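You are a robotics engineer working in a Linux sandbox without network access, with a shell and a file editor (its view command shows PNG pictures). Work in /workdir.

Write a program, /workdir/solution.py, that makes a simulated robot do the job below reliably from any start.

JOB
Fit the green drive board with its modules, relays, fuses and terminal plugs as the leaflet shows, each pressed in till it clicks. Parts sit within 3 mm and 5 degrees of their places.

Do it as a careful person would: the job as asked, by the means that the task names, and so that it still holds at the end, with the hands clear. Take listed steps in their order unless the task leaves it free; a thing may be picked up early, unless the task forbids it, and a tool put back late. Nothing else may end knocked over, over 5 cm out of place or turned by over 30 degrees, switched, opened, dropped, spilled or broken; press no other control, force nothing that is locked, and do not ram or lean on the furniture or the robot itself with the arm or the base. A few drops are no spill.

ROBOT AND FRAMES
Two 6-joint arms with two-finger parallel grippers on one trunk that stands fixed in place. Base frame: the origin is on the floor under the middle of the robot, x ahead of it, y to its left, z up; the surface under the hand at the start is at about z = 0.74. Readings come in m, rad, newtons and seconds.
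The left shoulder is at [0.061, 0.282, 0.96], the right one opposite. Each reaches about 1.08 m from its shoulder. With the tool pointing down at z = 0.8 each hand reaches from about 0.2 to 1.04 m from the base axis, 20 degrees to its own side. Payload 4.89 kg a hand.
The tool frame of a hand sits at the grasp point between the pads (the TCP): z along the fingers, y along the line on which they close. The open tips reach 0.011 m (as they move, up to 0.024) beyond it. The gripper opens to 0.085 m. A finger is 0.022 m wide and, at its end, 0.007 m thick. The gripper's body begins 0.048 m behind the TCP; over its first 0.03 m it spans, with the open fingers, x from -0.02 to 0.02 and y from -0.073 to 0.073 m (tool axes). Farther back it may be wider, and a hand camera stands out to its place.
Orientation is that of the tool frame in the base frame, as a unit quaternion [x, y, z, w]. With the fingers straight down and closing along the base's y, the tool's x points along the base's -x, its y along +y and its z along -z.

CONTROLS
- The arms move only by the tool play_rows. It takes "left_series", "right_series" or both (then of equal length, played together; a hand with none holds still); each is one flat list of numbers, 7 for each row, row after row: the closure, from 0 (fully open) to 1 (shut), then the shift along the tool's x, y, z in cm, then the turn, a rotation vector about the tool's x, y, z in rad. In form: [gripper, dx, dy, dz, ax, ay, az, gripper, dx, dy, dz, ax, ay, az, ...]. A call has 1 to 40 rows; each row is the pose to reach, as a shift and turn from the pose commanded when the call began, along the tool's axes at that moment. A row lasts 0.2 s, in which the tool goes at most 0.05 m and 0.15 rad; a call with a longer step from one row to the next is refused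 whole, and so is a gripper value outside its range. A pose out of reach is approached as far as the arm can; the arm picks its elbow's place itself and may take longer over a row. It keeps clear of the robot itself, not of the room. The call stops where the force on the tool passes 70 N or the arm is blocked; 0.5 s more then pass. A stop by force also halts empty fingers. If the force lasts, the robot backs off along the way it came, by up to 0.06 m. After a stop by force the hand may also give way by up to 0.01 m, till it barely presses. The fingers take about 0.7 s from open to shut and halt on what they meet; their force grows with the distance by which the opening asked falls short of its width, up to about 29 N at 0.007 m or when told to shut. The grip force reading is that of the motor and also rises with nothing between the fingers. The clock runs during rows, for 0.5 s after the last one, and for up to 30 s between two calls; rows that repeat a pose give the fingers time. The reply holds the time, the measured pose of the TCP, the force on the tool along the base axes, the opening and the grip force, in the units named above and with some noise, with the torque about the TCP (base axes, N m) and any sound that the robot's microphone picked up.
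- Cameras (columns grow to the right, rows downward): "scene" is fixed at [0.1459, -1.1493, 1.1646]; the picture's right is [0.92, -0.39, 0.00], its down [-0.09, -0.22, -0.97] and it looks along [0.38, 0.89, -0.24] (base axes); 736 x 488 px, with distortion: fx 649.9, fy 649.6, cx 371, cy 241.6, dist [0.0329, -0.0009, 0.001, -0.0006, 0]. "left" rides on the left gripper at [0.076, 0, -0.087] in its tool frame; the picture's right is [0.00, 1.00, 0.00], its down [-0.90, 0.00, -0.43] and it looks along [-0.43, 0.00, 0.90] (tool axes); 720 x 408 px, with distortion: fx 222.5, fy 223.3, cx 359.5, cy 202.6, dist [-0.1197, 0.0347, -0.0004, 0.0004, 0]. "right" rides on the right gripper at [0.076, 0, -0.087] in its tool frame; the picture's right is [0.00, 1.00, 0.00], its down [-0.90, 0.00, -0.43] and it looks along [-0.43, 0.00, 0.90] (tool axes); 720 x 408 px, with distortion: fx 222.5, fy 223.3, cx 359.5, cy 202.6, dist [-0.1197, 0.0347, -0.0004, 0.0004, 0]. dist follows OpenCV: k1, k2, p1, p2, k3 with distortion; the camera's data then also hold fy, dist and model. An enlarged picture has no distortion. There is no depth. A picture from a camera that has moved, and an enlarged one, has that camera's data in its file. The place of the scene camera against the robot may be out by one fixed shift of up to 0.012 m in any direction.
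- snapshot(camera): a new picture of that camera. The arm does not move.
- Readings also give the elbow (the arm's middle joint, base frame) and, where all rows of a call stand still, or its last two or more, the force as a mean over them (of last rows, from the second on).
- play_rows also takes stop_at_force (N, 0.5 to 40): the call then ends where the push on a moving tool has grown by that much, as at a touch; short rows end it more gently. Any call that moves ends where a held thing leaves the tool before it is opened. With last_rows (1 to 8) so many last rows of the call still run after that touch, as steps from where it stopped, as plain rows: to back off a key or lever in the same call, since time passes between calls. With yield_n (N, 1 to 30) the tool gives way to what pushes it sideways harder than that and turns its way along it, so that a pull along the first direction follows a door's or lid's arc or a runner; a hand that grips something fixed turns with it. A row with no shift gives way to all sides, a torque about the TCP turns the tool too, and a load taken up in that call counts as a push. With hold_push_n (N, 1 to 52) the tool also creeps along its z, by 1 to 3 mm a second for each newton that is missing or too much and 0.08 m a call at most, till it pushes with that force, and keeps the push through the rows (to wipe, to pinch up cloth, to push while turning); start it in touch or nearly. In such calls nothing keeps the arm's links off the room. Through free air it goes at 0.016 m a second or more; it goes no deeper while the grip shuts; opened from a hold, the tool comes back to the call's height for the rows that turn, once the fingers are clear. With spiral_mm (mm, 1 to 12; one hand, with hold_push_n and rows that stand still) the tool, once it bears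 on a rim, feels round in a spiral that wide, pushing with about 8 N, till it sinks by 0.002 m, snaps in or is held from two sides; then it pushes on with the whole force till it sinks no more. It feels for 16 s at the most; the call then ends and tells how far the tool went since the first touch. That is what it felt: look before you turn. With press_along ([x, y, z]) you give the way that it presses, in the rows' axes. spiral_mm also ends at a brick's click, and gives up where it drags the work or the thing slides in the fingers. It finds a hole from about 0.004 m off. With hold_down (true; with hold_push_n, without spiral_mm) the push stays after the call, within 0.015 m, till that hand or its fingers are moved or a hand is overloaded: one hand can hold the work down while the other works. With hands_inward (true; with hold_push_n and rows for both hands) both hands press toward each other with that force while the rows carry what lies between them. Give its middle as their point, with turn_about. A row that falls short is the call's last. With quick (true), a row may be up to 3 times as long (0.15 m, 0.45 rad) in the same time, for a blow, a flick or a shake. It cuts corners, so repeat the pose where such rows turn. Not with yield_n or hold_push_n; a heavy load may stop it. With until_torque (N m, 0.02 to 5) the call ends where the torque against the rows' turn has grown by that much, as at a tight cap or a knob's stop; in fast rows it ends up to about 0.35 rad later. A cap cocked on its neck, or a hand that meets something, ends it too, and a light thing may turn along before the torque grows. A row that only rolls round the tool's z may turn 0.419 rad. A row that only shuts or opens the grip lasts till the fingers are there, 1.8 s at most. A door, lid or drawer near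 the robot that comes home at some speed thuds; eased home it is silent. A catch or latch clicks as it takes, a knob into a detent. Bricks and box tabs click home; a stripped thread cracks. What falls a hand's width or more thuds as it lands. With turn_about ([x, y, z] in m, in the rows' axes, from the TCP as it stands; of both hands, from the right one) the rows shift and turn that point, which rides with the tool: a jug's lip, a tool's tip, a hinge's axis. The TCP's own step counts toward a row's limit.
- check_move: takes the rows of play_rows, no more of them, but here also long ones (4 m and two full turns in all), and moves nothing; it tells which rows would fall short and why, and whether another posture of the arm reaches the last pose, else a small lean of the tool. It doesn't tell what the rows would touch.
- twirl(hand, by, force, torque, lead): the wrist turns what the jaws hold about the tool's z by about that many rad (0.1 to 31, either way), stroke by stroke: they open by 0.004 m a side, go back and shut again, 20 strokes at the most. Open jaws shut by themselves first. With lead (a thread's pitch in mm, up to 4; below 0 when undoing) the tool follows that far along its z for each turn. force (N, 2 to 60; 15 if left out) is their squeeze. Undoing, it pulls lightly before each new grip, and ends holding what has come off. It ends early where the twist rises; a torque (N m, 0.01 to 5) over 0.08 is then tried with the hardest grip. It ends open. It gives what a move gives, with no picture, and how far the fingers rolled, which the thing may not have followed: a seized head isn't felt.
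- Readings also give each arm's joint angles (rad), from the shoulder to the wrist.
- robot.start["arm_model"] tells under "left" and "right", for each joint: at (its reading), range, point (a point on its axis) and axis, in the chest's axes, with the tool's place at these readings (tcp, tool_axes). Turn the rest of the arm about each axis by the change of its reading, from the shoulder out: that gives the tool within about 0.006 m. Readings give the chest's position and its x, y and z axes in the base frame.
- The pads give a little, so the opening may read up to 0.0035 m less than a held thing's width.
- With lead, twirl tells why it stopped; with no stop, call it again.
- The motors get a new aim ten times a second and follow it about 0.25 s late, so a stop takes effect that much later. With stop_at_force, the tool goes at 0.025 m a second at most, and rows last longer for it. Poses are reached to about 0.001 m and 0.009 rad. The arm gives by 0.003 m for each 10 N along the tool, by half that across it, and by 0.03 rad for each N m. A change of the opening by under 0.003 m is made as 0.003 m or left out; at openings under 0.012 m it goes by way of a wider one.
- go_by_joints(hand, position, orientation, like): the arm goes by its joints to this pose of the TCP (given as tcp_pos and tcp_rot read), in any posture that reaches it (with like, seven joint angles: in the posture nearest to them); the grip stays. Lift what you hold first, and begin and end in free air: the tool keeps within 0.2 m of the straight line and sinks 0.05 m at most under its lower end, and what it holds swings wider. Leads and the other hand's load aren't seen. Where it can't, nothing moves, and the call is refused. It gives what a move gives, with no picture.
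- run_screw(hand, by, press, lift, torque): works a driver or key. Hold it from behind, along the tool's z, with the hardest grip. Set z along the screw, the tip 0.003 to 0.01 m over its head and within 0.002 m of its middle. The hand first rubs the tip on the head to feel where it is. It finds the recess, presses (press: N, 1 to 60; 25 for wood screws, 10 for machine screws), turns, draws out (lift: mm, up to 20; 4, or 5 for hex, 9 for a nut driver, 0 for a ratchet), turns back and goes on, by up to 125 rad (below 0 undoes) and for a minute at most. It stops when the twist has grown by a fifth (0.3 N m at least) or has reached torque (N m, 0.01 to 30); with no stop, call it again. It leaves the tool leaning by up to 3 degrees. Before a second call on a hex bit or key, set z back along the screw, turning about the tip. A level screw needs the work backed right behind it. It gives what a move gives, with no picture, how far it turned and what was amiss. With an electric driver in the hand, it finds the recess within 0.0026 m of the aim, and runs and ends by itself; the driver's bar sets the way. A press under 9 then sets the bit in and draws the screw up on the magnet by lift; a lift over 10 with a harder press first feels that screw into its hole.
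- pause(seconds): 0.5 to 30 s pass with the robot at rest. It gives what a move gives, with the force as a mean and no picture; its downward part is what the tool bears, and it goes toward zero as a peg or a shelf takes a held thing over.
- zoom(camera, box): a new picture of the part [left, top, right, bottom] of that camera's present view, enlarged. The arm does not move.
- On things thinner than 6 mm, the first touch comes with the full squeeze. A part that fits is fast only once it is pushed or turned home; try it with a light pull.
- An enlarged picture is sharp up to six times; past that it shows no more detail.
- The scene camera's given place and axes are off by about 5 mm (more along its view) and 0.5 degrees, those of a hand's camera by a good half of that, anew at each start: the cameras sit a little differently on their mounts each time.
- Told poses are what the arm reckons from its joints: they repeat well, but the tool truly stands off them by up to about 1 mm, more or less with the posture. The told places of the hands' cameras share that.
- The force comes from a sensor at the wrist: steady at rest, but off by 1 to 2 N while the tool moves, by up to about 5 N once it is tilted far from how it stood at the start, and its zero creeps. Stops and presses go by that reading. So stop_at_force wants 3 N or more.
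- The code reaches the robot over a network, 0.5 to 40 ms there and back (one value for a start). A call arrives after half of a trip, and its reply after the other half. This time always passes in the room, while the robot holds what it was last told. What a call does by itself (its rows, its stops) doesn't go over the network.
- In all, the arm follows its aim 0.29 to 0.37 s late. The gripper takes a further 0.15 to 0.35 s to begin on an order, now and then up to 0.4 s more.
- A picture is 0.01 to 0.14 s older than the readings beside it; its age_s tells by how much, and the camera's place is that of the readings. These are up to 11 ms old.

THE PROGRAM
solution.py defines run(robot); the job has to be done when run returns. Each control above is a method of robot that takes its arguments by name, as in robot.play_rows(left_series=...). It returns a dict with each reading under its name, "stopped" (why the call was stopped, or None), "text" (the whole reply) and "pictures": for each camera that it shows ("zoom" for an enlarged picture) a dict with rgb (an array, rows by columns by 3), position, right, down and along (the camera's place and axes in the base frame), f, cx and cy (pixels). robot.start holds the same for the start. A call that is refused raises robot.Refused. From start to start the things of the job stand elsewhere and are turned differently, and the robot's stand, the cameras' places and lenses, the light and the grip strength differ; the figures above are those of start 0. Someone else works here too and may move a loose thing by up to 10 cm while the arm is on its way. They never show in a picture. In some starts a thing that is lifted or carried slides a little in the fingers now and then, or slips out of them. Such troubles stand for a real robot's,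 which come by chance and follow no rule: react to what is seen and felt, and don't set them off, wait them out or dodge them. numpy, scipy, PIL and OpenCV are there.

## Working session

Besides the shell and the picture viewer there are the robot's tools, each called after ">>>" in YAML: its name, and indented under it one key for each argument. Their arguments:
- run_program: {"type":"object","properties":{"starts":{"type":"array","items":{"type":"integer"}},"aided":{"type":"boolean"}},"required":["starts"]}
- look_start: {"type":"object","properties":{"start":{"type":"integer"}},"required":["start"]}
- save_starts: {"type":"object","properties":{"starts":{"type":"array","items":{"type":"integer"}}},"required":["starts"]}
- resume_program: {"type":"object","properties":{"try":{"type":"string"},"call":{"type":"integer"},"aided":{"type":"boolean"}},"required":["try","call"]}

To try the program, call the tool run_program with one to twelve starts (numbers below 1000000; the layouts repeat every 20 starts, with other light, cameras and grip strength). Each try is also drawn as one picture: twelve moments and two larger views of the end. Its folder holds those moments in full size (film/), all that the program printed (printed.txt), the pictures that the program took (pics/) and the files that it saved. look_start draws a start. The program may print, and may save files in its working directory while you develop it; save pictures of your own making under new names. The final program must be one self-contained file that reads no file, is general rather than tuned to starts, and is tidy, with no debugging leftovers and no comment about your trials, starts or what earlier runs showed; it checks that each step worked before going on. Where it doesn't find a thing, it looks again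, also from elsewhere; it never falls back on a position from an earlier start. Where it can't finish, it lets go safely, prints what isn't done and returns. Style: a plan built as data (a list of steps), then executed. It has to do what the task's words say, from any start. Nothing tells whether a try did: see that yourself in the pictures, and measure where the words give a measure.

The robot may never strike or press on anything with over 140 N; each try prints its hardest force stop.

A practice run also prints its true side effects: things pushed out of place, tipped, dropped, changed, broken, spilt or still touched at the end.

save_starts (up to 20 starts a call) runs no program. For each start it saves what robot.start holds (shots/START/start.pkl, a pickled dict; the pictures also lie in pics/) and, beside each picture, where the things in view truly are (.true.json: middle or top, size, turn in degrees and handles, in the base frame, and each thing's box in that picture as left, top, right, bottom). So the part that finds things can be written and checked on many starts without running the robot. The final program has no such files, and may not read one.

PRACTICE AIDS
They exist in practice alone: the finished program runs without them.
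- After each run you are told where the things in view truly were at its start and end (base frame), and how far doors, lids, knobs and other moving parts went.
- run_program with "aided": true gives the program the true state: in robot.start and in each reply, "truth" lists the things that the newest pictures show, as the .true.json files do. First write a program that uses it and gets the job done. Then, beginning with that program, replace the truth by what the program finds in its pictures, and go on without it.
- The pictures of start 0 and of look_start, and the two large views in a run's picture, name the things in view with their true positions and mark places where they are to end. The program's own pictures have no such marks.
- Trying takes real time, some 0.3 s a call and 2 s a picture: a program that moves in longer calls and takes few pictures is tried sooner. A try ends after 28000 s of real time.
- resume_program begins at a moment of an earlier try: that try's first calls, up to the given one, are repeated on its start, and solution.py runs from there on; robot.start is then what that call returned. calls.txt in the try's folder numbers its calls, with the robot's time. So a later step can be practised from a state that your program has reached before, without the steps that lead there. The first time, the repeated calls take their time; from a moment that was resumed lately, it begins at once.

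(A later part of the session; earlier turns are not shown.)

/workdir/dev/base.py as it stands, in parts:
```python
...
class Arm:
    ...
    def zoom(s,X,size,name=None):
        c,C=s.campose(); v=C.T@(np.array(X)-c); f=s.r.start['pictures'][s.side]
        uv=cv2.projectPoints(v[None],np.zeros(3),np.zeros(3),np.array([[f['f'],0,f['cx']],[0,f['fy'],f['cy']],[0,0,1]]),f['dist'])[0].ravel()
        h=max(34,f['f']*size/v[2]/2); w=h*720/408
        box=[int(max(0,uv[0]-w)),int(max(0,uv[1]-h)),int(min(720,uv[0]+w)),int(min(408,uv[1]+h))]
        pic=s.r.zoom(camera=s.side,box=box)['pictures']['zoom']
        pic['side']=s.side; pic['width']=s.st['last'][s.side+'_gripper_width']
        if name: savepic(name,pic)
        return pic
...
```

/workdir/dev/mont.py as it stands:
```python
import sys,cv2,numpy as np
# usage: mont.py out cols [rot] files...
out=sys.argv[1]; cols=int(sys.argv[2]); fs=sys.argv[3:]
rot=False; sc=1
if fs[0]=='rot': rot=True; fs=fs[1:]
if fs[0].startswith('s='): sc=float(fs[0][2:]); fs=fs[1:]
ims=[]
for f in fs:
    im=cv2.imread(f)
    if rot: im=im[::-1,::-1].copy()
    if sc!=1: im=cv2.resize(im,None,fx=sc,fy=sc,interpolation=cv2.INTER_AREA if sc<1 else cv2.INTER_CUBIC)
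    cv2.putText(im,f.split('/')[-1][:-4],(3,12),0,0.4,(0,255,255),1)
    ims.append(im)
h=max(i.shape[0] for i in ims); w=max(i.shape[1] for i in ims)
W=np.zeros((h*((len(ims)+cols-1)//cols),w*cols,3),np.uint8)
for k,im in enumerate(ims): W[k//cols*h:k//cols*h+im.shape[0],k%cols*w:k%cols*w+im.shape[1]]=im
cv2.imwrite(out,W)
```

View /tmp/a.png

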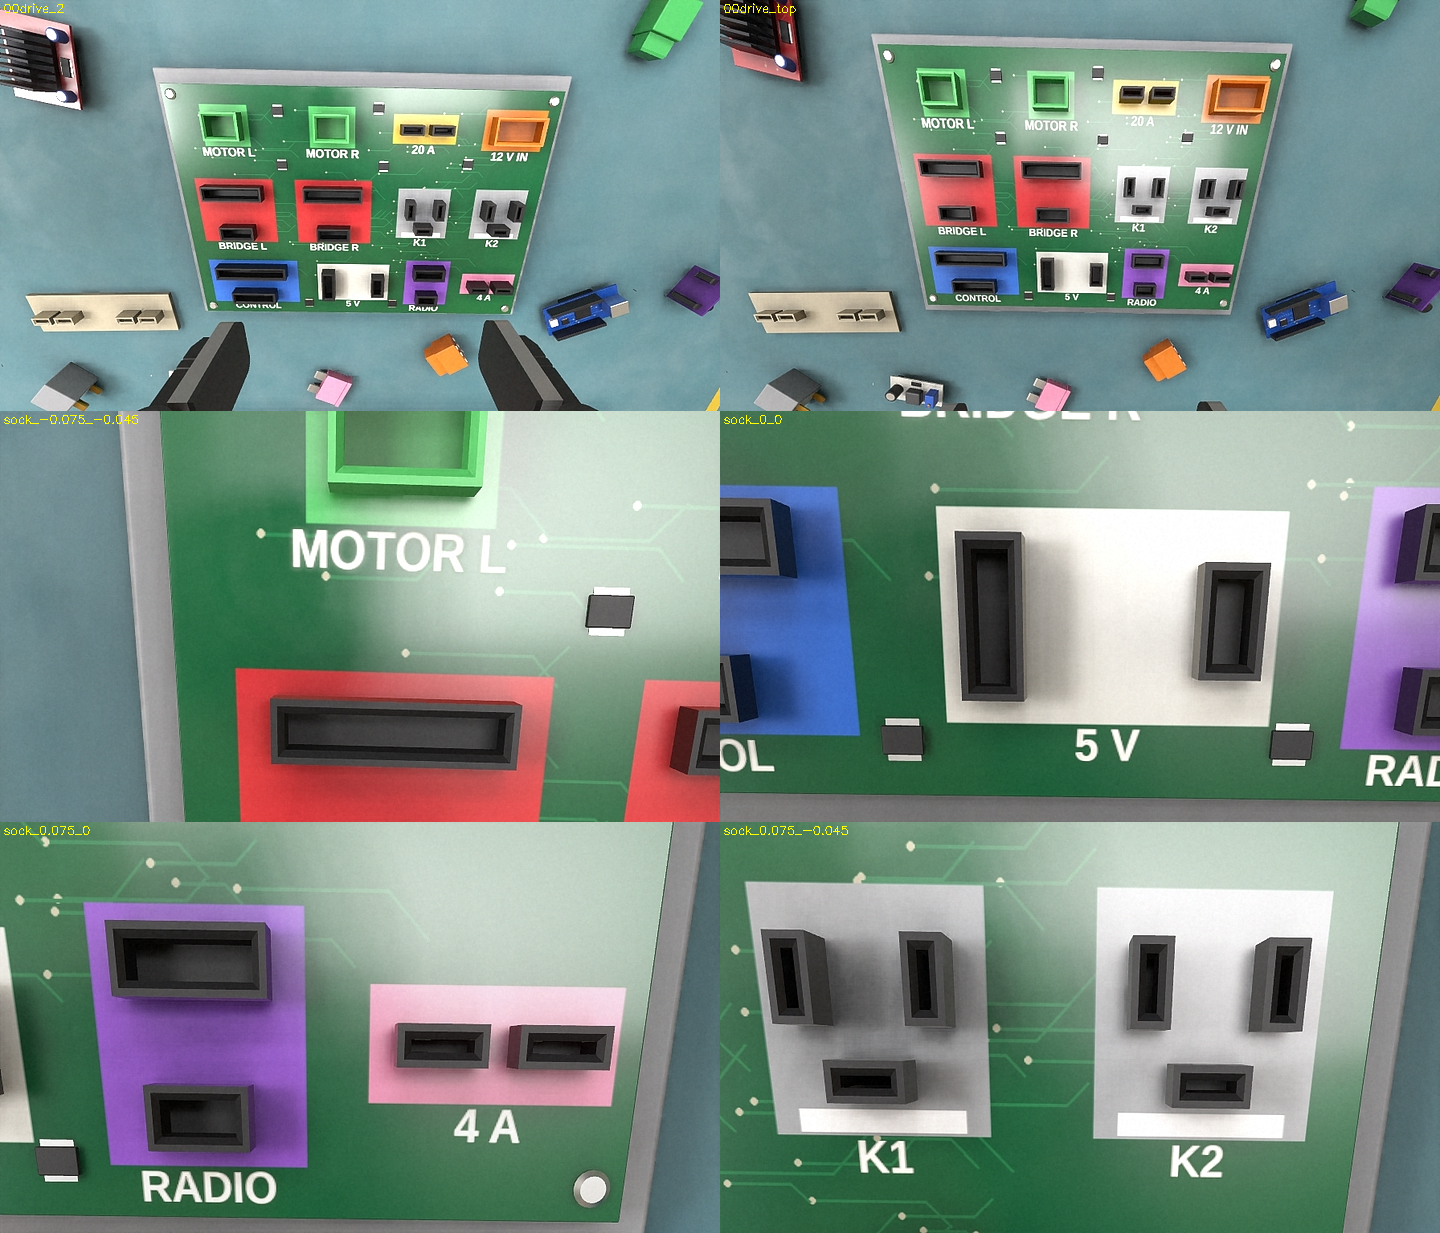

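View /tmp/b.png

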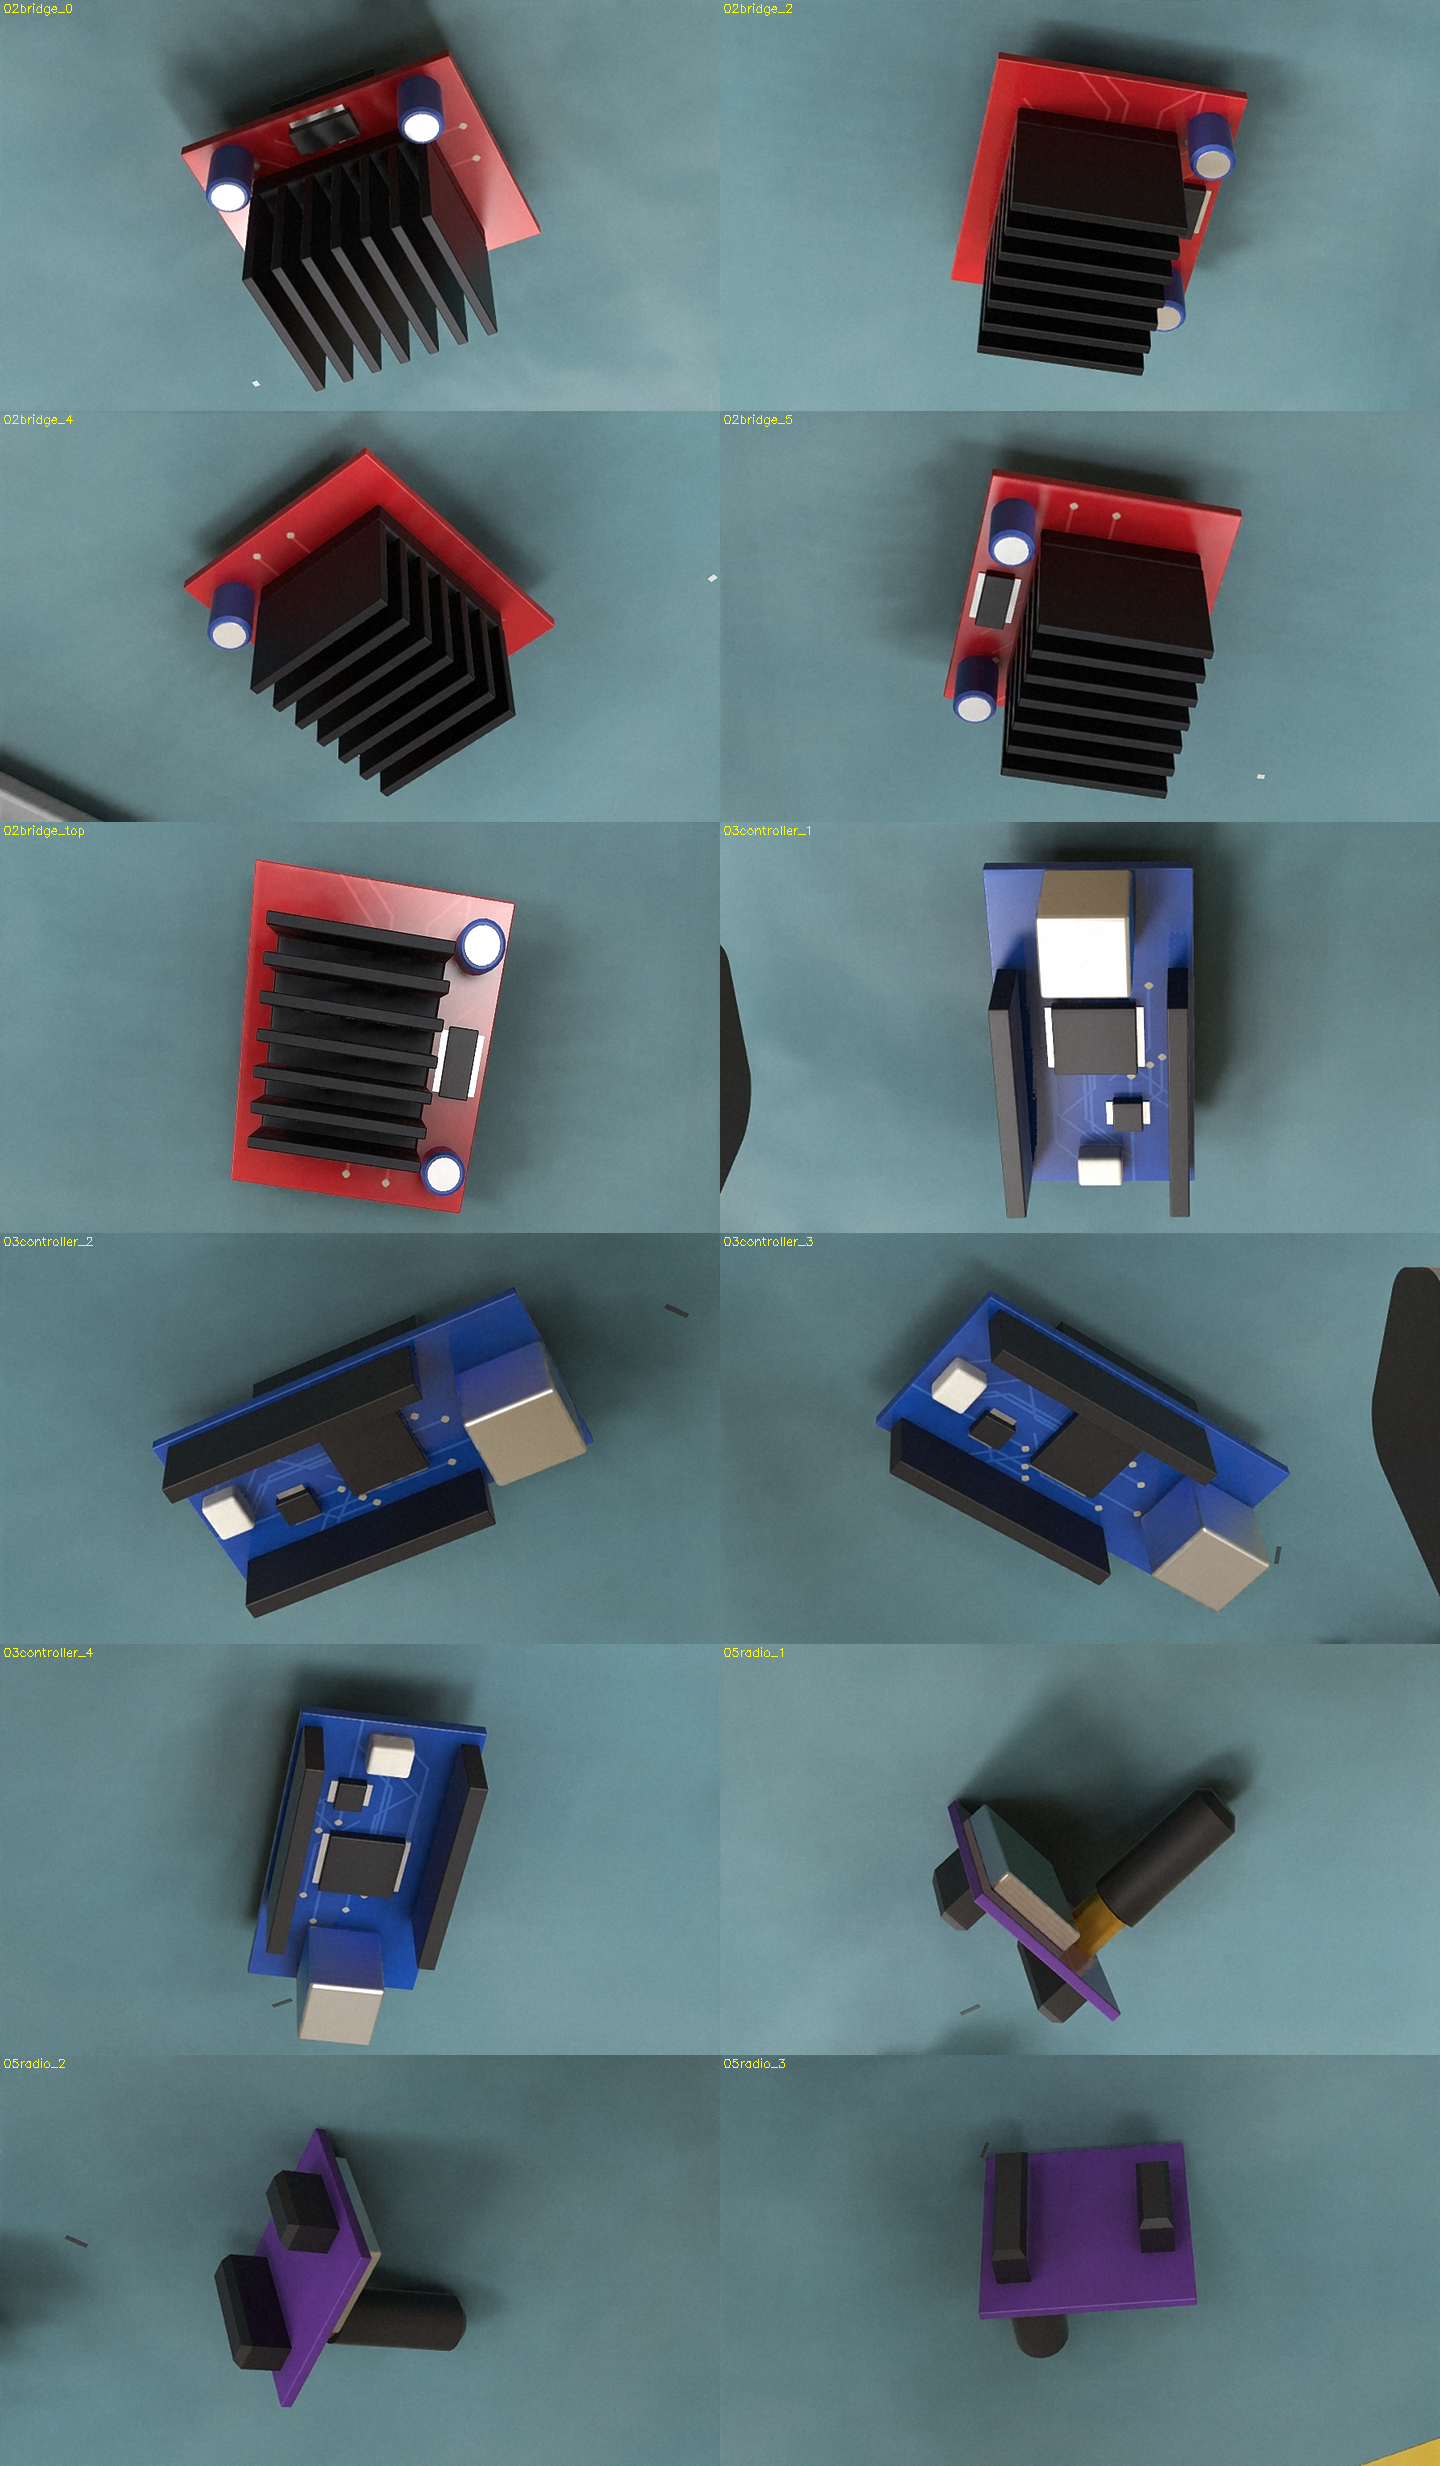

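```bash
cd /workdir; cat > dev/kin.py <<'EOF'
import numpy as np
from scipy.spatial.transform import Rotation as Rot
def unit(v):
    v=np.asarray(v,float); return v/np.linalg.norm(v)
def turn(v): return Rot.from_rotvec(v).as_matrix()
def Rx(a): return turn([a,0,0])
def Ry(a): return turn([0,a,0])
def Rz(a): return turn([0,0,a])
DOWN=np.diag([-1.0,1.0,-1.0])
UPPER,FORE,SIDE,WRIST,TOOL=0.425,0.392,0.1335,0.100,0.242
LIM=np.array([[-2.9,2.9],[-1.6,1.9],[0.25,2.75],[-1.1,4.7],[0.2,2.9],[-2.98,2.98]])
def ik(sign,p,R):
    M=np.diag([1.0,sign,1.0]); p=M@p-[0.06,0.42,0.96]; R=M@R@M
    z=R[:,2]; w=p-TOOL*z; r=np.hypot(w[0],w[1])
    if r<=SIDE: return None
    az=np.arctan2(w[1],w[0])+np.arcsin(SIDE/r)
    A=Rz(-az); w=A@w; R=A@R; z=R[:,2]
    pitch=np.arctan2(-z[0],-z[2])
    a=np.array([np.cos(pitch),0,-np.sin(pitch)])
    v=w-WRIST*a; c=(v[0]**2+v[2]**2-UPPER**2-FORE**2)/(2*UPPER*FORE)
    if abs(c)>1: return None
    q3=np.arccos(c); q2=np.arctan2(v[0],v[2])-np.arctan2(FORE*np.sin(q3),UPPER+FORE*c)
    roll=np.arcsin(z[1]); B=(Ry(pitch)@Rx(roll)).T@R@DOWN
    return np.array([-az,q2,q3,q2+q3-pitch,np.pi/2+roll,np.arctan2(B[1,0],B[0,0])])
def fkR(sign,q):
    M=np.diag([1.0,sign,1.0])
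    return M@Rz(-q[0])@Ry(q[1]+q[2]-q[3])@Rx(q[4]-np.pi/2)@Rz(q[5])@DOWN@M
def ok(q): return q is not None and bool(np.all((q>LIM[:,0])&(q<LIM[:,1])))
EOF
python3 -c "
import sys; sys.path.insert(0,'dev')
from kin import *
import pickle
for i in range(3):
    s=pickle.load(open(f'shots/{i}/start.pkl','rb'))
    for side,sg in (('left',1),('right',-1)):
        R=Rot.from_quat(s[side+'_tcp_rot']).as_matrix(); q=ik(sg,np.array(s[side+'_tcp_pos']),R)
        print(q.round(3),s[side+'_joint angles'],abs(fkR(sg,q)-R).max())
print(ik(-1,np.array([0.8072, -0.1506, 0.9986]),Rot.from_quat([0.002, 0.972, 0.0, 0.237]).as_matrix()),[0.206, 0.564, 0.0, 1.403, 2.436, 1.667, 0.187])
print(ik(-1,np.array([0.7133, -0.0714, 0.8192]),Rot.from_quat([0.002, 0.976, 0.001, -0.22]).as_matrix()),[0.271, 0.993, 0.0, 0.869, 1.433, 1.456, 0.248])
"
python3 -c "
import json,pickle,numpy as np
for i in range(20):
    th={}
    for c in ['scene','right','left']:
        for t in json.load(open(f'shots/{i}/pics/000_{c}.true.json'))['things']:
            th[(t['name'],tuple(t['centre']))]=t
    T=[t for t in th.values() if any(k in t['name'] for k in ('module','relay','w fuse','k fuse','plug'))]
    P=np.array([t['centre'] for t in T])
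    D=np.linalg.norm(P[:,None,:2]-P[None,:,:2],axis=2)+np.eye(len(P))
    print(i,len(T),P.min(0)[:2],P.max(0)[:2],D.min().round(3),sorted(set((t['name'].split()[-2][:3]+t['name'].split()[-1][:3],t['tilt'],round(t['foot_top_z'][1]-0.74,3)) for t in T if t['tilt'] not in (0,88) )), [ (t['name'],t['centre'][:2],t['yaw']) for t in th.values() if t['name'] in('fuse stand','leaflet')])
"
```

```text
[-0.004  0.257  1.661  1.918  1.571 -0.004] [-0.005, 0.257, 0.0, 1.662, 1.918, 1.571, -0.003] 4.152384577694292e-19
[-0.11   0.288  1.503  1.791  1.575 -0.112] [-0.112, 0.286, 0.0, 1.504, 1.792, 1.574, -0.112] 6.661338147750939e-16
[-0.29   0.184  1.637  1.821  1.571 -0.29 ] [-0.291, 0.183, 0.0, 1.639, 1.822, 1.571, -0.29] 3.725398383164682e-18
[0.199 0.17  1.633 1.803 1.571 0.199] [0.199, 0.169, 0.0, 1.634, 1.803, 1.571, 0.197] 1.1414090635673448e-18
[ 0.033 -0.018  1.73   1.711  1.571  0.033] [0.033, -0.019, 0.0, 1.73, 1.71, 1.571, 0.033] 2.220446049250313e-16
[0.302 0.188 1.716 1.904 1.571 0.302] [0.3, 0.188, 0.0, 1.716, 1.904, 1.571, 0.302] 5.4994190663981196e-17
[0.20655472 0.5628039  1.40410078 2.43632474 1.6662682  0.18782462] [0.206, 0.564, 0.0, 1.403, 2.436, 1.667, 0.187]
[0.26983285 0.99322553 0.86915829 1.43378587 1.45343756 0.24836117] [0.271, 0.993, 0.0, 0.869, 1.433, 1.456, 0.248]
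0 12 [ 0.504 -0.36 ] [0.835 0.175] 0.059 [('grerel', 90, 0.026), ('radmod', 107, 0.025), ('terplu', 90, 0.015)] []
1 12 [ 0.49  -0.298] [0.83  0.367] 0.065 [('grerel', 90, 0.026), ('radmod', 107, 0.025), ('terplu', 90, 0.015)] []
2 12 [ 0.354 -0.337] [0.782 0.384] 0.082 [('grerel', 90, 0.026), ('radmod', 107, 0.025), ('terplu', 90, 0.015)] [('fuse stand', [0.71, -0.165], -90.0)]
3 12 [ 0.37  -0.464] [0.775 0.146] 0.068 [('grerel', 90, 0.026), ('radmod', 107, 0.025), ('terplu', 90, 0.015)] []
4 12 [ 0.361 -0.526] [0.807 0.142] 0.074 [('grerel', 90, 0.026), ('radmod', 107, 0.025), ('terplu', 90, 0.015)] []
5 12 [ 0.398 -0.271] [0.772 0.346] 0.086 [('grerel', 90, 0.026), ('radmod', 107, 0.025), ('terplu', 90, 0.015)] []
6 12 [ 0.305 -0.289] [0.807 0.294] 0.06 [('grerel', 90, 0.026), ('radmod', 107, 0.025), ('terplu', 90, 0.015)] []
7 12 [ 0.439 -0.355] [0.764 0.295] 0.062 [('grerel', 90, 0.026), ('radmod', 107, 0.025), ('terplu', 90, 0.015)] []
8 12 [ 0.418 -0.292] [0.649 0.278] 0.066 [('grerel', 90, 0.026), ('radmod', 107, 0.025), ('terplu', 90, 0.015)] [('fuse stand', [0.66, -0.215], -90.0)]
9 12 [ 0.419 -0.288] [0.886 0.251] 0.05 [('grerel', 90, 0.026), ('radmod', 107, 0.025), ('terplu', 90, 0.015)] []
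10 12 [ 0.334 -0.188] [0.752 0.376] 0.045 [('grerel', 90, 0.026), ('radmod', 107, 0.025), ('terplu', 90, 0.015)] []
11 12 [ 0.357 -0.231] [0.695 0.37 ] 0.057 [('grerel', 90, 0.026), ('radmod', 107, 0.025), ('terplu', 90, 0.015)] []
12 12 [ 0.474 -0.211] [0.841 0.411] 0.057 [('grerel', 90, 0.026), ('radmod', 107, 0.025), ('terplu', 90, 0.015)] []
13 12 [ 0.591 -0.335] [0.99  0.322] 0.064 [('grerel', 90, 0.026), ('radmod', 107, 0.025), ('terplu', 90, 0.015)] []
14 12 [ 0.414 -0.316] [0.768 0.191] 0.047 [('grerel', 90, 0.026), ('radmod', 107, 0.025), ('terplu', 90, 0.015)] [('fuse stand', [0.71, -0.265], -90.0)]
15 12 [ 0.407 -0.414] [0.716 0.153] 0.062 [('grerel', 90, 0.026), ('radmod', 107, 0.025), ('terplu', 90, 0.015)] [('fuse stand', [0.66, -0.315], -90.0)]
16 12 [ 0.391 -0.288] [0.781 0.289] 0.06 [('grerel', 90, 0.026), ('radmod', 107, 0.025), ('terplu', 90, 0.015)] []
17 12 [ 0.407 -0.311] [0.781 0.187] 0.061 [('grerel', 90, 0.026), ('radmod', 107, 0.025), ('terplu', 90, 0.015)] []
18 12 [ 0.512 -0.397] [0.785 0.235] 0.067 [('grerel', 90, 0.026), ('radmod', 107, 0.025), ('terplu', 90, 0.015)] []
19 12 [ 0.399 -0.425] [0.797 0.194] 0.069 [('grerel', 90, 0.026), ('radmod', 107, 0.025), ('terplu', 90, 0.015)] [('fuse stand', [0.66, -0.315], -90.0)]
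```

```bash
cd /workdir; python3 - <<'EOF'
import json,pickle,numpy as np,cv2
def ground(pic,xs,ys,z=0.74):
    X,Y=np.meshgrid(xs,ys,indexing='ij'); P=np.stack([X,Y,np.full_like(X,z)],-1)-pic['position']
    v=P@np.c_[pic['right'],pic['down'],pic['along']]
    x,y=v[...,0]/v[...,2],v[...,1]/v[...,2]; r=x*x+y*y; k=pic['dist']; d=1+k[0]*r+k[1]*r*r
    u=pic['f']*x*d+pic['cx']; w=pic['fy']*y*d+pic['cy']; bad=(v[...,2]<0.02)|(r>4)
    u[bad]=-1
    return cv2.remap(pic['rgb'],u.astype('f4'),w.astype('f4'),cv2.INTER_LINEAR)
xs=np.arange(1.15,0.15,-0.0033); ys=np.arange(0.7,-0.7,-0.0033)
out=[]
for i in range(20):
    s=pickle.load(open(f'shots/{i}/start.pkl','rb'))
    a=ground(s['pictures']['left'],xs,ys); b=ground(s['pictures']['right'],xs,ys)
    m=(s['left_tcp_pos'][1]+s['right_tcp_pos'][1])/2
    a[:,ys<m]=b[:,ys<m]; a=a[:,:,::-1].copy(); cv2.putText(a,str(i),(5,20),0,0.7,(0,255,255),2); out.append(a)
W=np.vstack([np.hstack(out[k:k+4]) for k in range(0,20,4)]); cv2.imwrite('/tmp/a.png',W); print(W.shape)
EOF
python3 dev/mont.py /tmp/b.png 2 shots/{13,9,12,10}/pics/000_scene.png
```

```text
(1520, 1700, 3)
```

View /tmp/a.png

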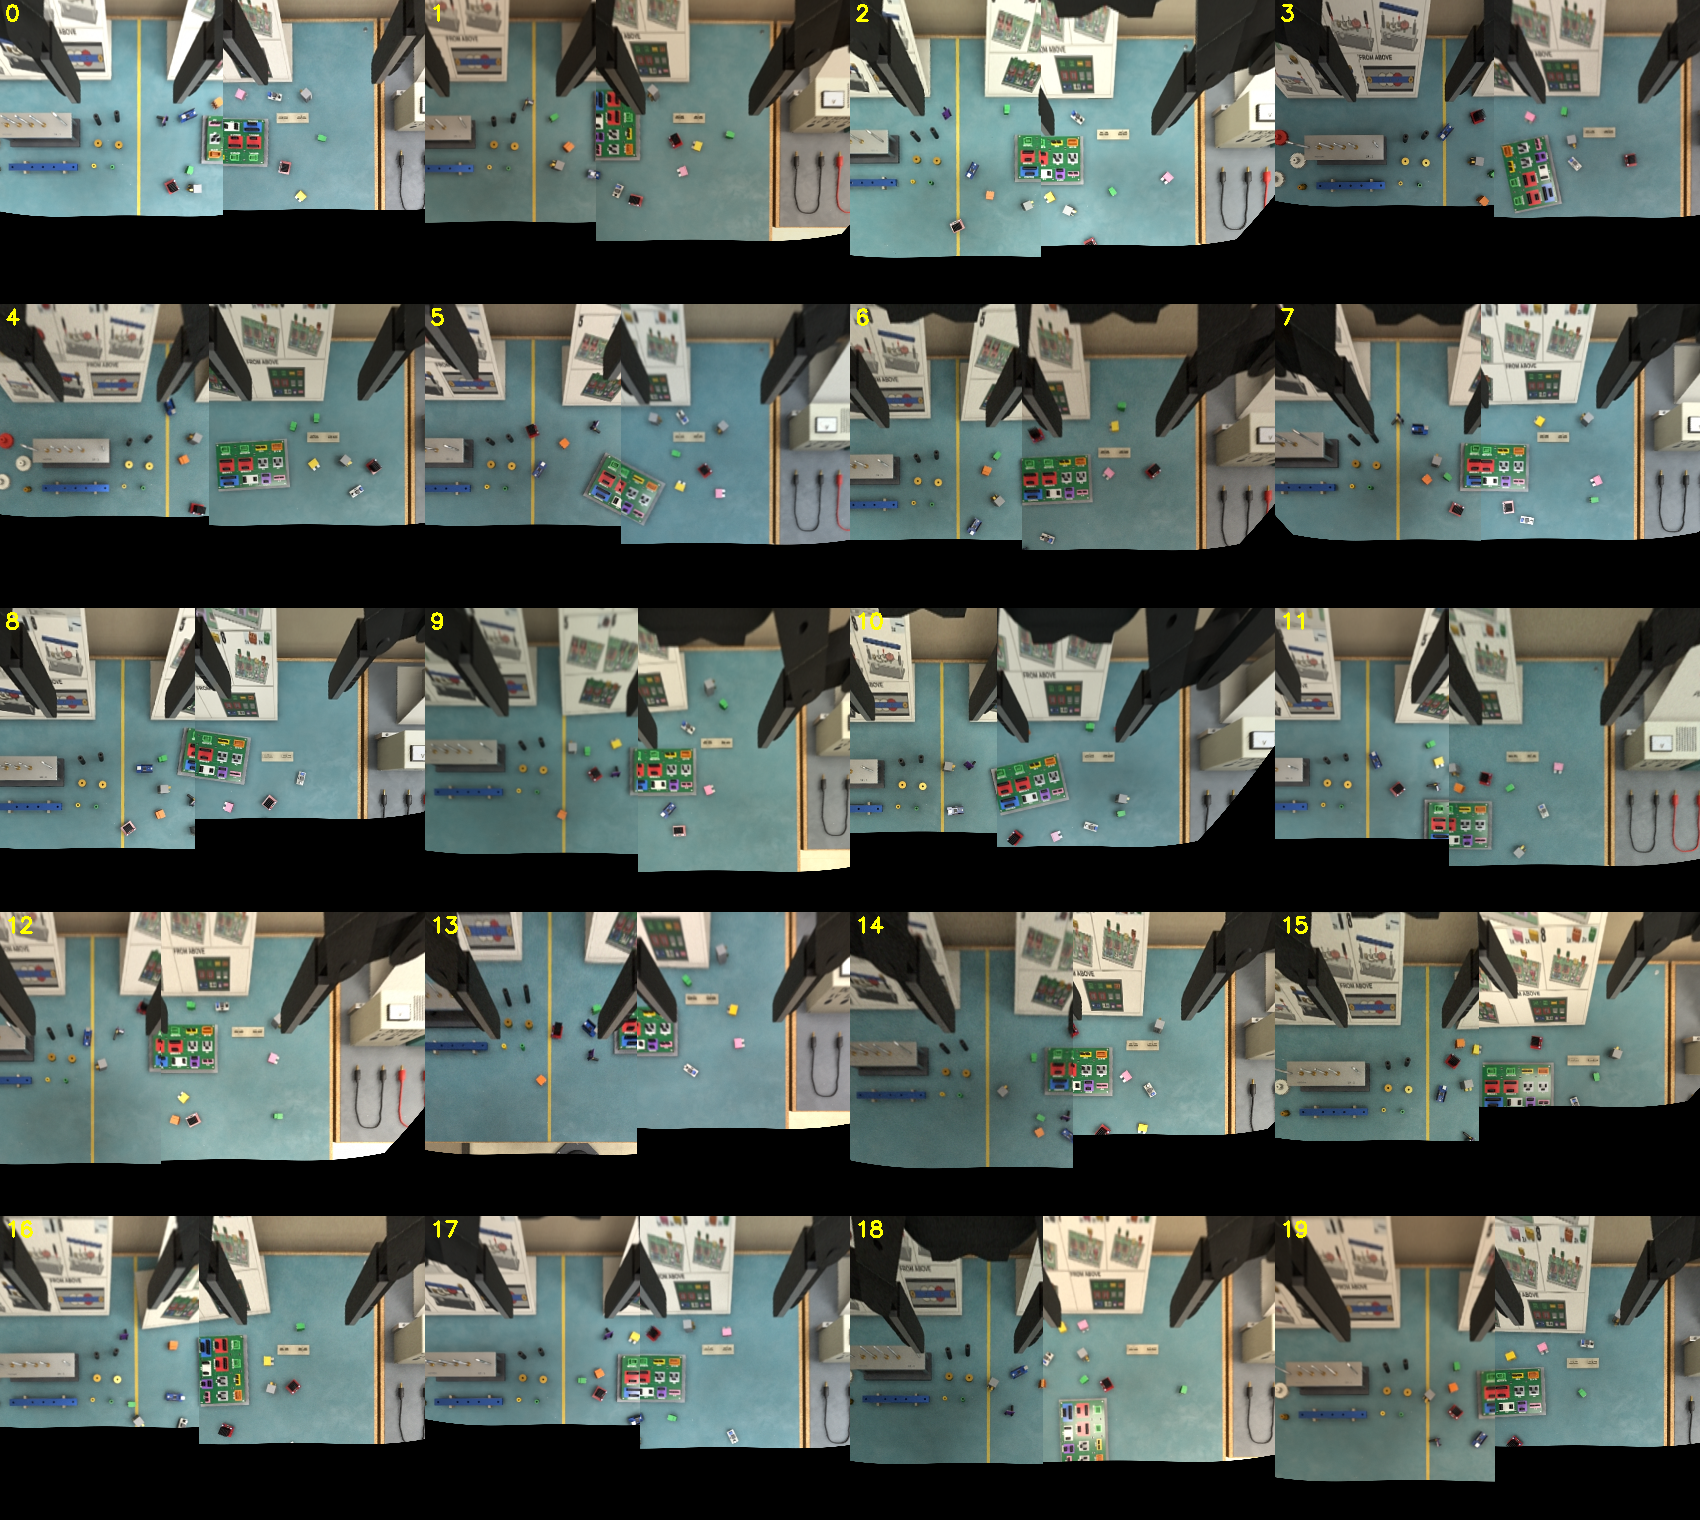

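View /tmp/b.png

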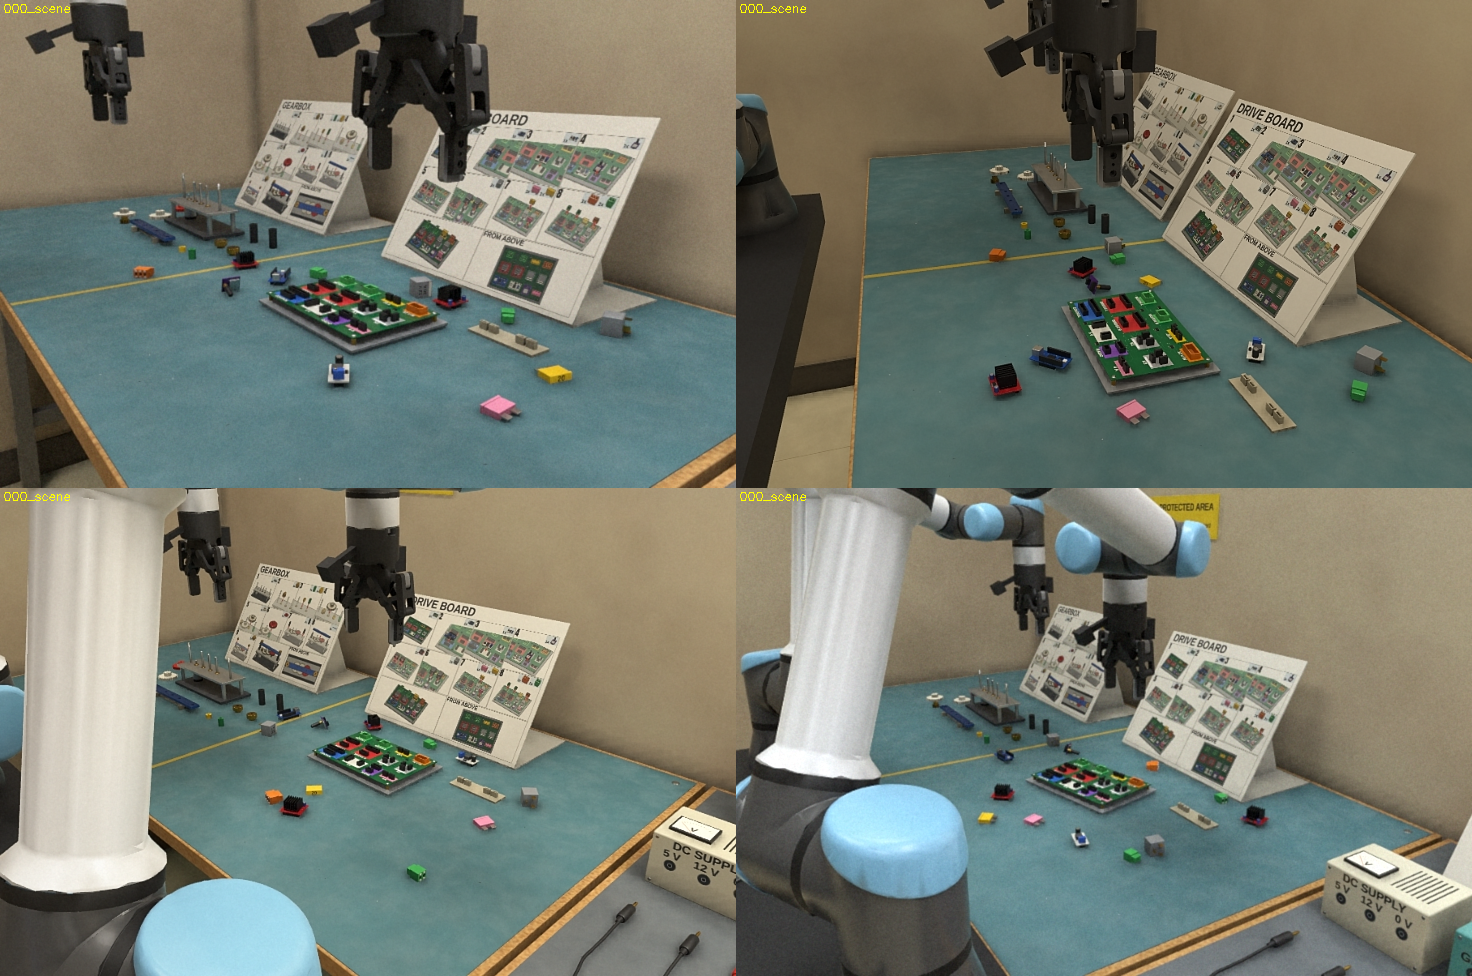

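```bash
cd /workdir; cat > dev/base.py <<'EOF'
import numpy as np, cv2, pickle, os, sys, time
from kin import *
def TR(yaw,tilt=0): return Rz(yaw)@DOWN@Ry(tilt)
def angle(A,B): return np.linalg.norm(Rot.from_matrix(A.T@B).as_rotvec())
class Arm:
    def __init__(s,robot,side,st):
        s.r=robot; s.side=side; s.sign=1 if side=='left' else -1; s.st=st; s.g=0.0; s.p,s.R=s.meas()
    def meas(s):
        l=s.st['last']; return np.array(l[s.side+'_tcp_pos'],float),Rot.from_quat(l[s.side+'_tcp_rot']).as_matrix()
    def can(s,p,R): return ok(ik(s.sign,np.array(p),R))
    def move(s,p=None,R=None,g=None,step=0.04,turn=0.13,hold=0,**kw):
        p=s.p if p is None else np.array(p,float); R=s.R if R is None else R
        g=s.g if g is None else g
        q0=ik(s.sign,s.p,s.R); q1=ik(s.sign,p,R); assert ok(q1),q1
        rot=sum(angle(fkR(s.sign,q0+(q1-q0)*i/8),fkR(s.sign,q0+(q1-q0)*(i+1)/8)) for i in range(8))
        n=max(1,int(np.ceil(max(np.linalg.norm(p-s.p)/step,rot/turn))))
        path=[(s.p+(p-s.p)*i/n,fkR(s.sign,q0+(q1-q0)*i/n)) for i in list(range(1,n+1))+[n]*hold]
        s.g=g
        while path:
            part,path=path[:22],path[22:]
            rows=[]
            for q,R in part: rows+=[g]+list(s.R.T@(q-s.p)*100)+list(Rot.from_matrix(s.R.T@R).as_rotvec())
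            o=s.r.play_rows(**{s.side+'_series':[float(x) for x in rows]},**kw)
            s.st['last']=o; s.p,s.R=part[-1]
            mp,mR=s.meas()
            if o['stopped']: print('stopped',o['stopped']); s.p,s.R=mp,mR; return o
            if np.linalg.norm(mp-s.p)>0.003 or angle(mR,s.R)>0.02:
                print('off',(mp-s.p).round(4),angle(mR,s.R),o['text'][:200]); s.p,s.R=mp,mR
        return o
    def campose(s):
        p,R=s.meas(); return p+R@CAM_P,R@CAM_R
    def zoom(s,X,size,name=None):
        c,C=s.campose(); v=C.T@(np.array(X)-c); f=s.r.start['pictures'][s.side]
        uv=cv2.projectPoints(v[None],np.zeros(3),np.zeros(3),np.array([[f['f'],0,f['cx']],[0,f['fy'],f['cy']],[0,0,1]]),f['dist'])[0].ravel()
        h=max(34,f['f']*size/v[2]/2); w=h*720/408
        box=[int(max(0,uv[0]-w)),int(max(0,uv[1]-h)),int(min(720,uv[0]+w)),int(min(408,uv[1]+h))]
        return s.keep(s.r.zoom(camera=s.side,box=box),'zoom',name)
    def snap(s,name=None): return s.keep(s.r.snapshot(camera=s.side),s.side,name)
    def keep(s,o,key,name):
        pic=o['pictures'][key]; pic['truth']=o.get('truth')
        pic['side']=s.side; pic['width']=s.st['last'][s.side+'_gripper_width']; pic['tcp']=s.meas()
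        pic['other']={k:v for k,v in s.st['last'].items() if k not in('pictures','text','arm_model')}
        if name: savepic(name,pic)
        return pic
CAM_P=np.array([0.076,0,-0.087]); CAM_R=np.c_[[0,1,0],unit([-0.9024,0,-0.431]),unit([-0.431,0,0.9024])]
def savepic(name,pic):
    cv2.imwrite(name+'.png',pic['rgb'][:,:,::-1])
    pickle.dump(pic,open(name+'.pkl','wb'))
EOF
cat > solution.py <<'EOF'
import sys; sys.path.insert(0,'/workdir/dev')
from base import *
def run(robot):
    t0=time.time()
    st={'last':robot.start}
    L=Arm(robot,'left',st); R=Arm(robot,'right',st)
    T=robot.start['truth']
    pickle.dump(robot.start,open('start.pkl','wb'))
    R.move([0.55,-0.3,1.0],TR(0))
    for g in (0,0.3,0.5,0.7,0.85,1,0):
        o=R.move(g=g,hold=4); print(g,o['right_gripper_width'],o['right_gripper_force'])
        R.zoom(R.meas()[0]+np.array([0,0,-0.005]),0.065 if g<0.4 else 0.04,f'fing_{g}')
    # gripper seen by the other hand
    L.move([0.55,0.2,1.0],TR(0))
    Rl=Rz(-np.pi/2)@TR(0,-0.9); X=np.array([0.55,-0.05,1.06]); L.move([0.55,0.2,1.06],Rl); print(L.campose())
    for yaw,g in ((0,0),(np.pi/2,0),(np.pi/2,0.65),(-np.pi/2,1)):
        R.move([0.55,-0.1,1.0],TR(yaw),g=g,hold=4); L.zoom([0.55,-0.1,1.06],0.2,f'grip_{yaw:.1f}_{g}')
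    R.move([0.55,-0.3,1.0],TR(0),g=0)
    L.move([0.45,0.5,1.05],TR(0))
    things=[t for t in T if any(k in t['name'] for k in ('board','module','relay','fuse','plug'))]
    if not any('stand' in t['name'] for t in things): things.append({'name':'stand','centre':[0.66,-0.215,0.747],'size':[0.1,0.03,0.014]})
    for k,t in enumerate(things):
        c=np.array(t['centre']); nm=t['name'].split(); nm=nm[0]+nm[-1]
        size=max(0.045,max(t['size'])*(1.0 if k else 0.9))
        for j,yaw in enumerate([-2.2,-1.2,-0.2,0.8,1.8,2.8,None]):
            Rm=TR(yaw or 0)
            cam=c+Rm@np.array([0.135,0,-0.145])
            if k==0: cam=c+Rm@np.array([0.06,0,-0.20])
            if yaw is None: cam=c+[0,0,0.15 if k else 0.21]
            if cam[0]>0.78 or not R.can(cam-Rm@CAM_P,Rm): continue
            R.move(cam-Rm@CAM_P,Rm,hold=1)
            R.zoom(c,size,f'{k:02d}{nm}_{j}')
    print('real',time.time()-t0)
EOF
```

```text
(no output)
```

>>> run_program:
  starts: [8]
  aided: true

```text
start 8: the program ran to its end; ended at 348 s after 231 calls; force stops 0; side effects: none; picture: runs/005_start8/film.png
truly, at the start (base frame, m): drive board middle [0.66, -0.005, 0.754], turned -98.0 degrees; bridge module middle [0.424, 0.278, 0.753], turned -54.0 degrees; bridge module middle [0.509, -0.19, 0.753], turned -39.0 degrees; controller module middle [0.617, 0.226, 0.749], turned -90.0 degrees; converter module middle [0.588, -0.292, 0.75], turned -14.0 degrees; radio module middle [0.516, 0.076, 0.749], turned 48.0 degrees; grey relay middle [0.55, 0.164, 0.753], turned -86.0 degrees; grey relay middle [0.418, 0.055, 0.753], turned -78.0 degrees; yellow fuse middle [0.432, -0.035, 0.744], turned 141.0 degrees; pink fuse middle [0.496, -0.054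, 0.744], turned -20.0 degrees; green terminal plug middle [0.649, 0.168, 0.747], turned 15.0 degrees; green terminal plug middle [0.443, -0.173, 0.747], turned 70.0 degrees; orange terminal plug middle [0.47, 0.176, 0.747], turned 21.0 degrees; fuse stand middle [0.66, -0.215, 0.747], turned -90.0 degrees; black post sleeve middle [0.65, 0.365, 0.759], turned -90.0 degrees; brass thumb nut middle [0.565, 0.36, 0.747], turned -90.0 degrees
truly, at the end (base frame, m): drive board middle [0.66, -0.005, 0.754], turned -98.0 degrees; bridge module middle [0.424, 0.278, 0.753], turned -54.0 degrees; bridge module middle [0.509, -0.19, 0.753], turned -39.0 degrees; controller module middle [0.617, 0.226, 0.749], turned -90.0 degrees; converter module middle [0.588, -0.292, 0.75], turned -14.0 degrees; radio module middle [0.516, 0.076, 0.749], turned 48.0 degrees; grey relay middle [0.55, 0.164, 0.753], turned -86.0 degrees; grey relay middle [0.418, 0.055, 0.753], turned -78.0 degrees; yellow fuse middle [0.432, -0.035, 0.744], turned 141.0 degrees; pink fuse middle [0.496, -0.054, 0.744], turned -20.0 degrees; green terminal plug middle [0.649, 0.168, 0.747], turned 15.0 degrees; green terminal plug middle [0.443, -0.173, 0.747], turned 70.0 degrees; orange terminal plug middle [0.47, 0.176, 0.747], turned 21.0 degrees; fuse stand middle [0.66, -0.215, 0.747], turned -90.0 degrees; leaflet middle [0.874, -0.005, 0.873], turned -90.0 degrees; blue bearing bridge middle [0.495, 0.595, 0.755], turned -90.0 degrees
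0 0.0852 0.1
0.3 0.0592 0.0
0.5 0.0424 0.0
0.7 0.0252 0.0
0.85 0.0132 0.0
1 0.0 32.1
0 0.0852 0.0
(array([0.54973571, 0.31520799, 1.05450176]), array([[ 9.99998999e-01, -1.10285373e-03,  8.85927372e-04],
       [ 6.13353905e-04, -2.26311518e-01, -9.74054783e-01],
       [ 1.27473552e-03,  9.74054352e-01, -2.26310615e-01]]))
real 238.31268739700317
```

```bash
cd /workdir/runs/005_start8; ls *.png | tr '\n' ' '; python3 ../../dev/mont.py /tmp/a.png 2 fing_0.png fing_0.5.png fing_0.85.png fing_1.png grip*.png;  python3 ../../dev/mont.py /tmp/b.png 3 s=0.7 06greyrelay_*.png 07greyrelay_[036].png 08*_[0246].png 04*_[0246].png
```

```text
00driveboard_0.png 00driveboard_1.png 00driveboard_2.png 00driveboard_3.png 00driveboard_4.png 00driveboard_5.png 00driveboard_6.png 01bridgemodule_1.png 01bridgemodule_2.png 01bridgemodule_3.png 01bridgemodule_4.png 01bridgemodule_5.png 01bridgemodule_6.png 02bridgemodule_0.png 02bridgemodule_1.png 02bridgemodule_2.png 02bridgemodule_3.png 02bridgemodule_4.png 02bridgemodule_5.png 02bridgemodule_6.png 03controllermodule_0.png 03controllermodule_1.png 03controllermodule_2.png 03controllermodule_3.png 03controllermodule_4.png 03controllermodule_5.png 03controllermodule_6.png 04convertermodule_0.png 04convertermodule_1.png 04convertermodule_2.png 04convertermodule_3.png 04convertermodule_4.png 04convertermodule_5.png 04convertermodule_6.png 05radiomodule_0.png 05radiomodule_1.png 05radiomodule_2.png 05radiomodule_3.png 05radiomodule_4.png 05radiomodule_5.png 05radiomodule_6.png 06greyrelay_0.png 06greyrelay_1.png 06greyrelay_2.png 06greyrelay_3.png 06greyrelay_4.png 06greyrelay_5.png 06greyrelay_6.png 07greyrelay_0.png 07greyrelay_1.png 07greyrelay_2.png 07greyrelay_3.png 07greyrelay_4.png 07greyrelay_5.png 07greyrelay_6.png 08yellowfuse_0.png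 08yellowfuse_1.png 08yellowfuse_2.png 08yellowfuse_3.png 08yellowfuse_4.png 08yellowfuse_5.png 08yellowfuse_6.png 09pinkfuse_0.png 09pinkfuse_1.png 09pinkfuse_2.png 09pinkfuse_3.png 09pinkfuse_4.png 09pinkfuse_5.png 09pinkfuse_6.png 10greenplug_0.png 10greenplug_1.png 10greenplug_2.png 10greenplug_3.png 10greenplug_4.png 10greenplug_5.png 10greenplug_6.png 11greenplug_0.png 11greenplug_1.png 11greenplug_2.png 11greenplug_3.png 11greenplug_4.png 11greenplug_5.png 11greenplug_6.png 12orangeplug_1.png 12orangeplug_2.png 12orangeplug_3.png 12orangeplug_4.png 12orangeplug_5.png 12orangeplug_6.png 13fusestand_0.png 13fusestand_1.png 13fusestand_2.png 13fusestand_3.png 13fusestand_4.png 13fusestand_6.png film.png fing_0.3.png fing_0.5.png fing_0.7.png fing_0.85.png fing_0.png fing_1.png grip_-1.6_1.png grip_0.0_0.png grip_1.6_0.65.png grip_1.6_0.png 
```

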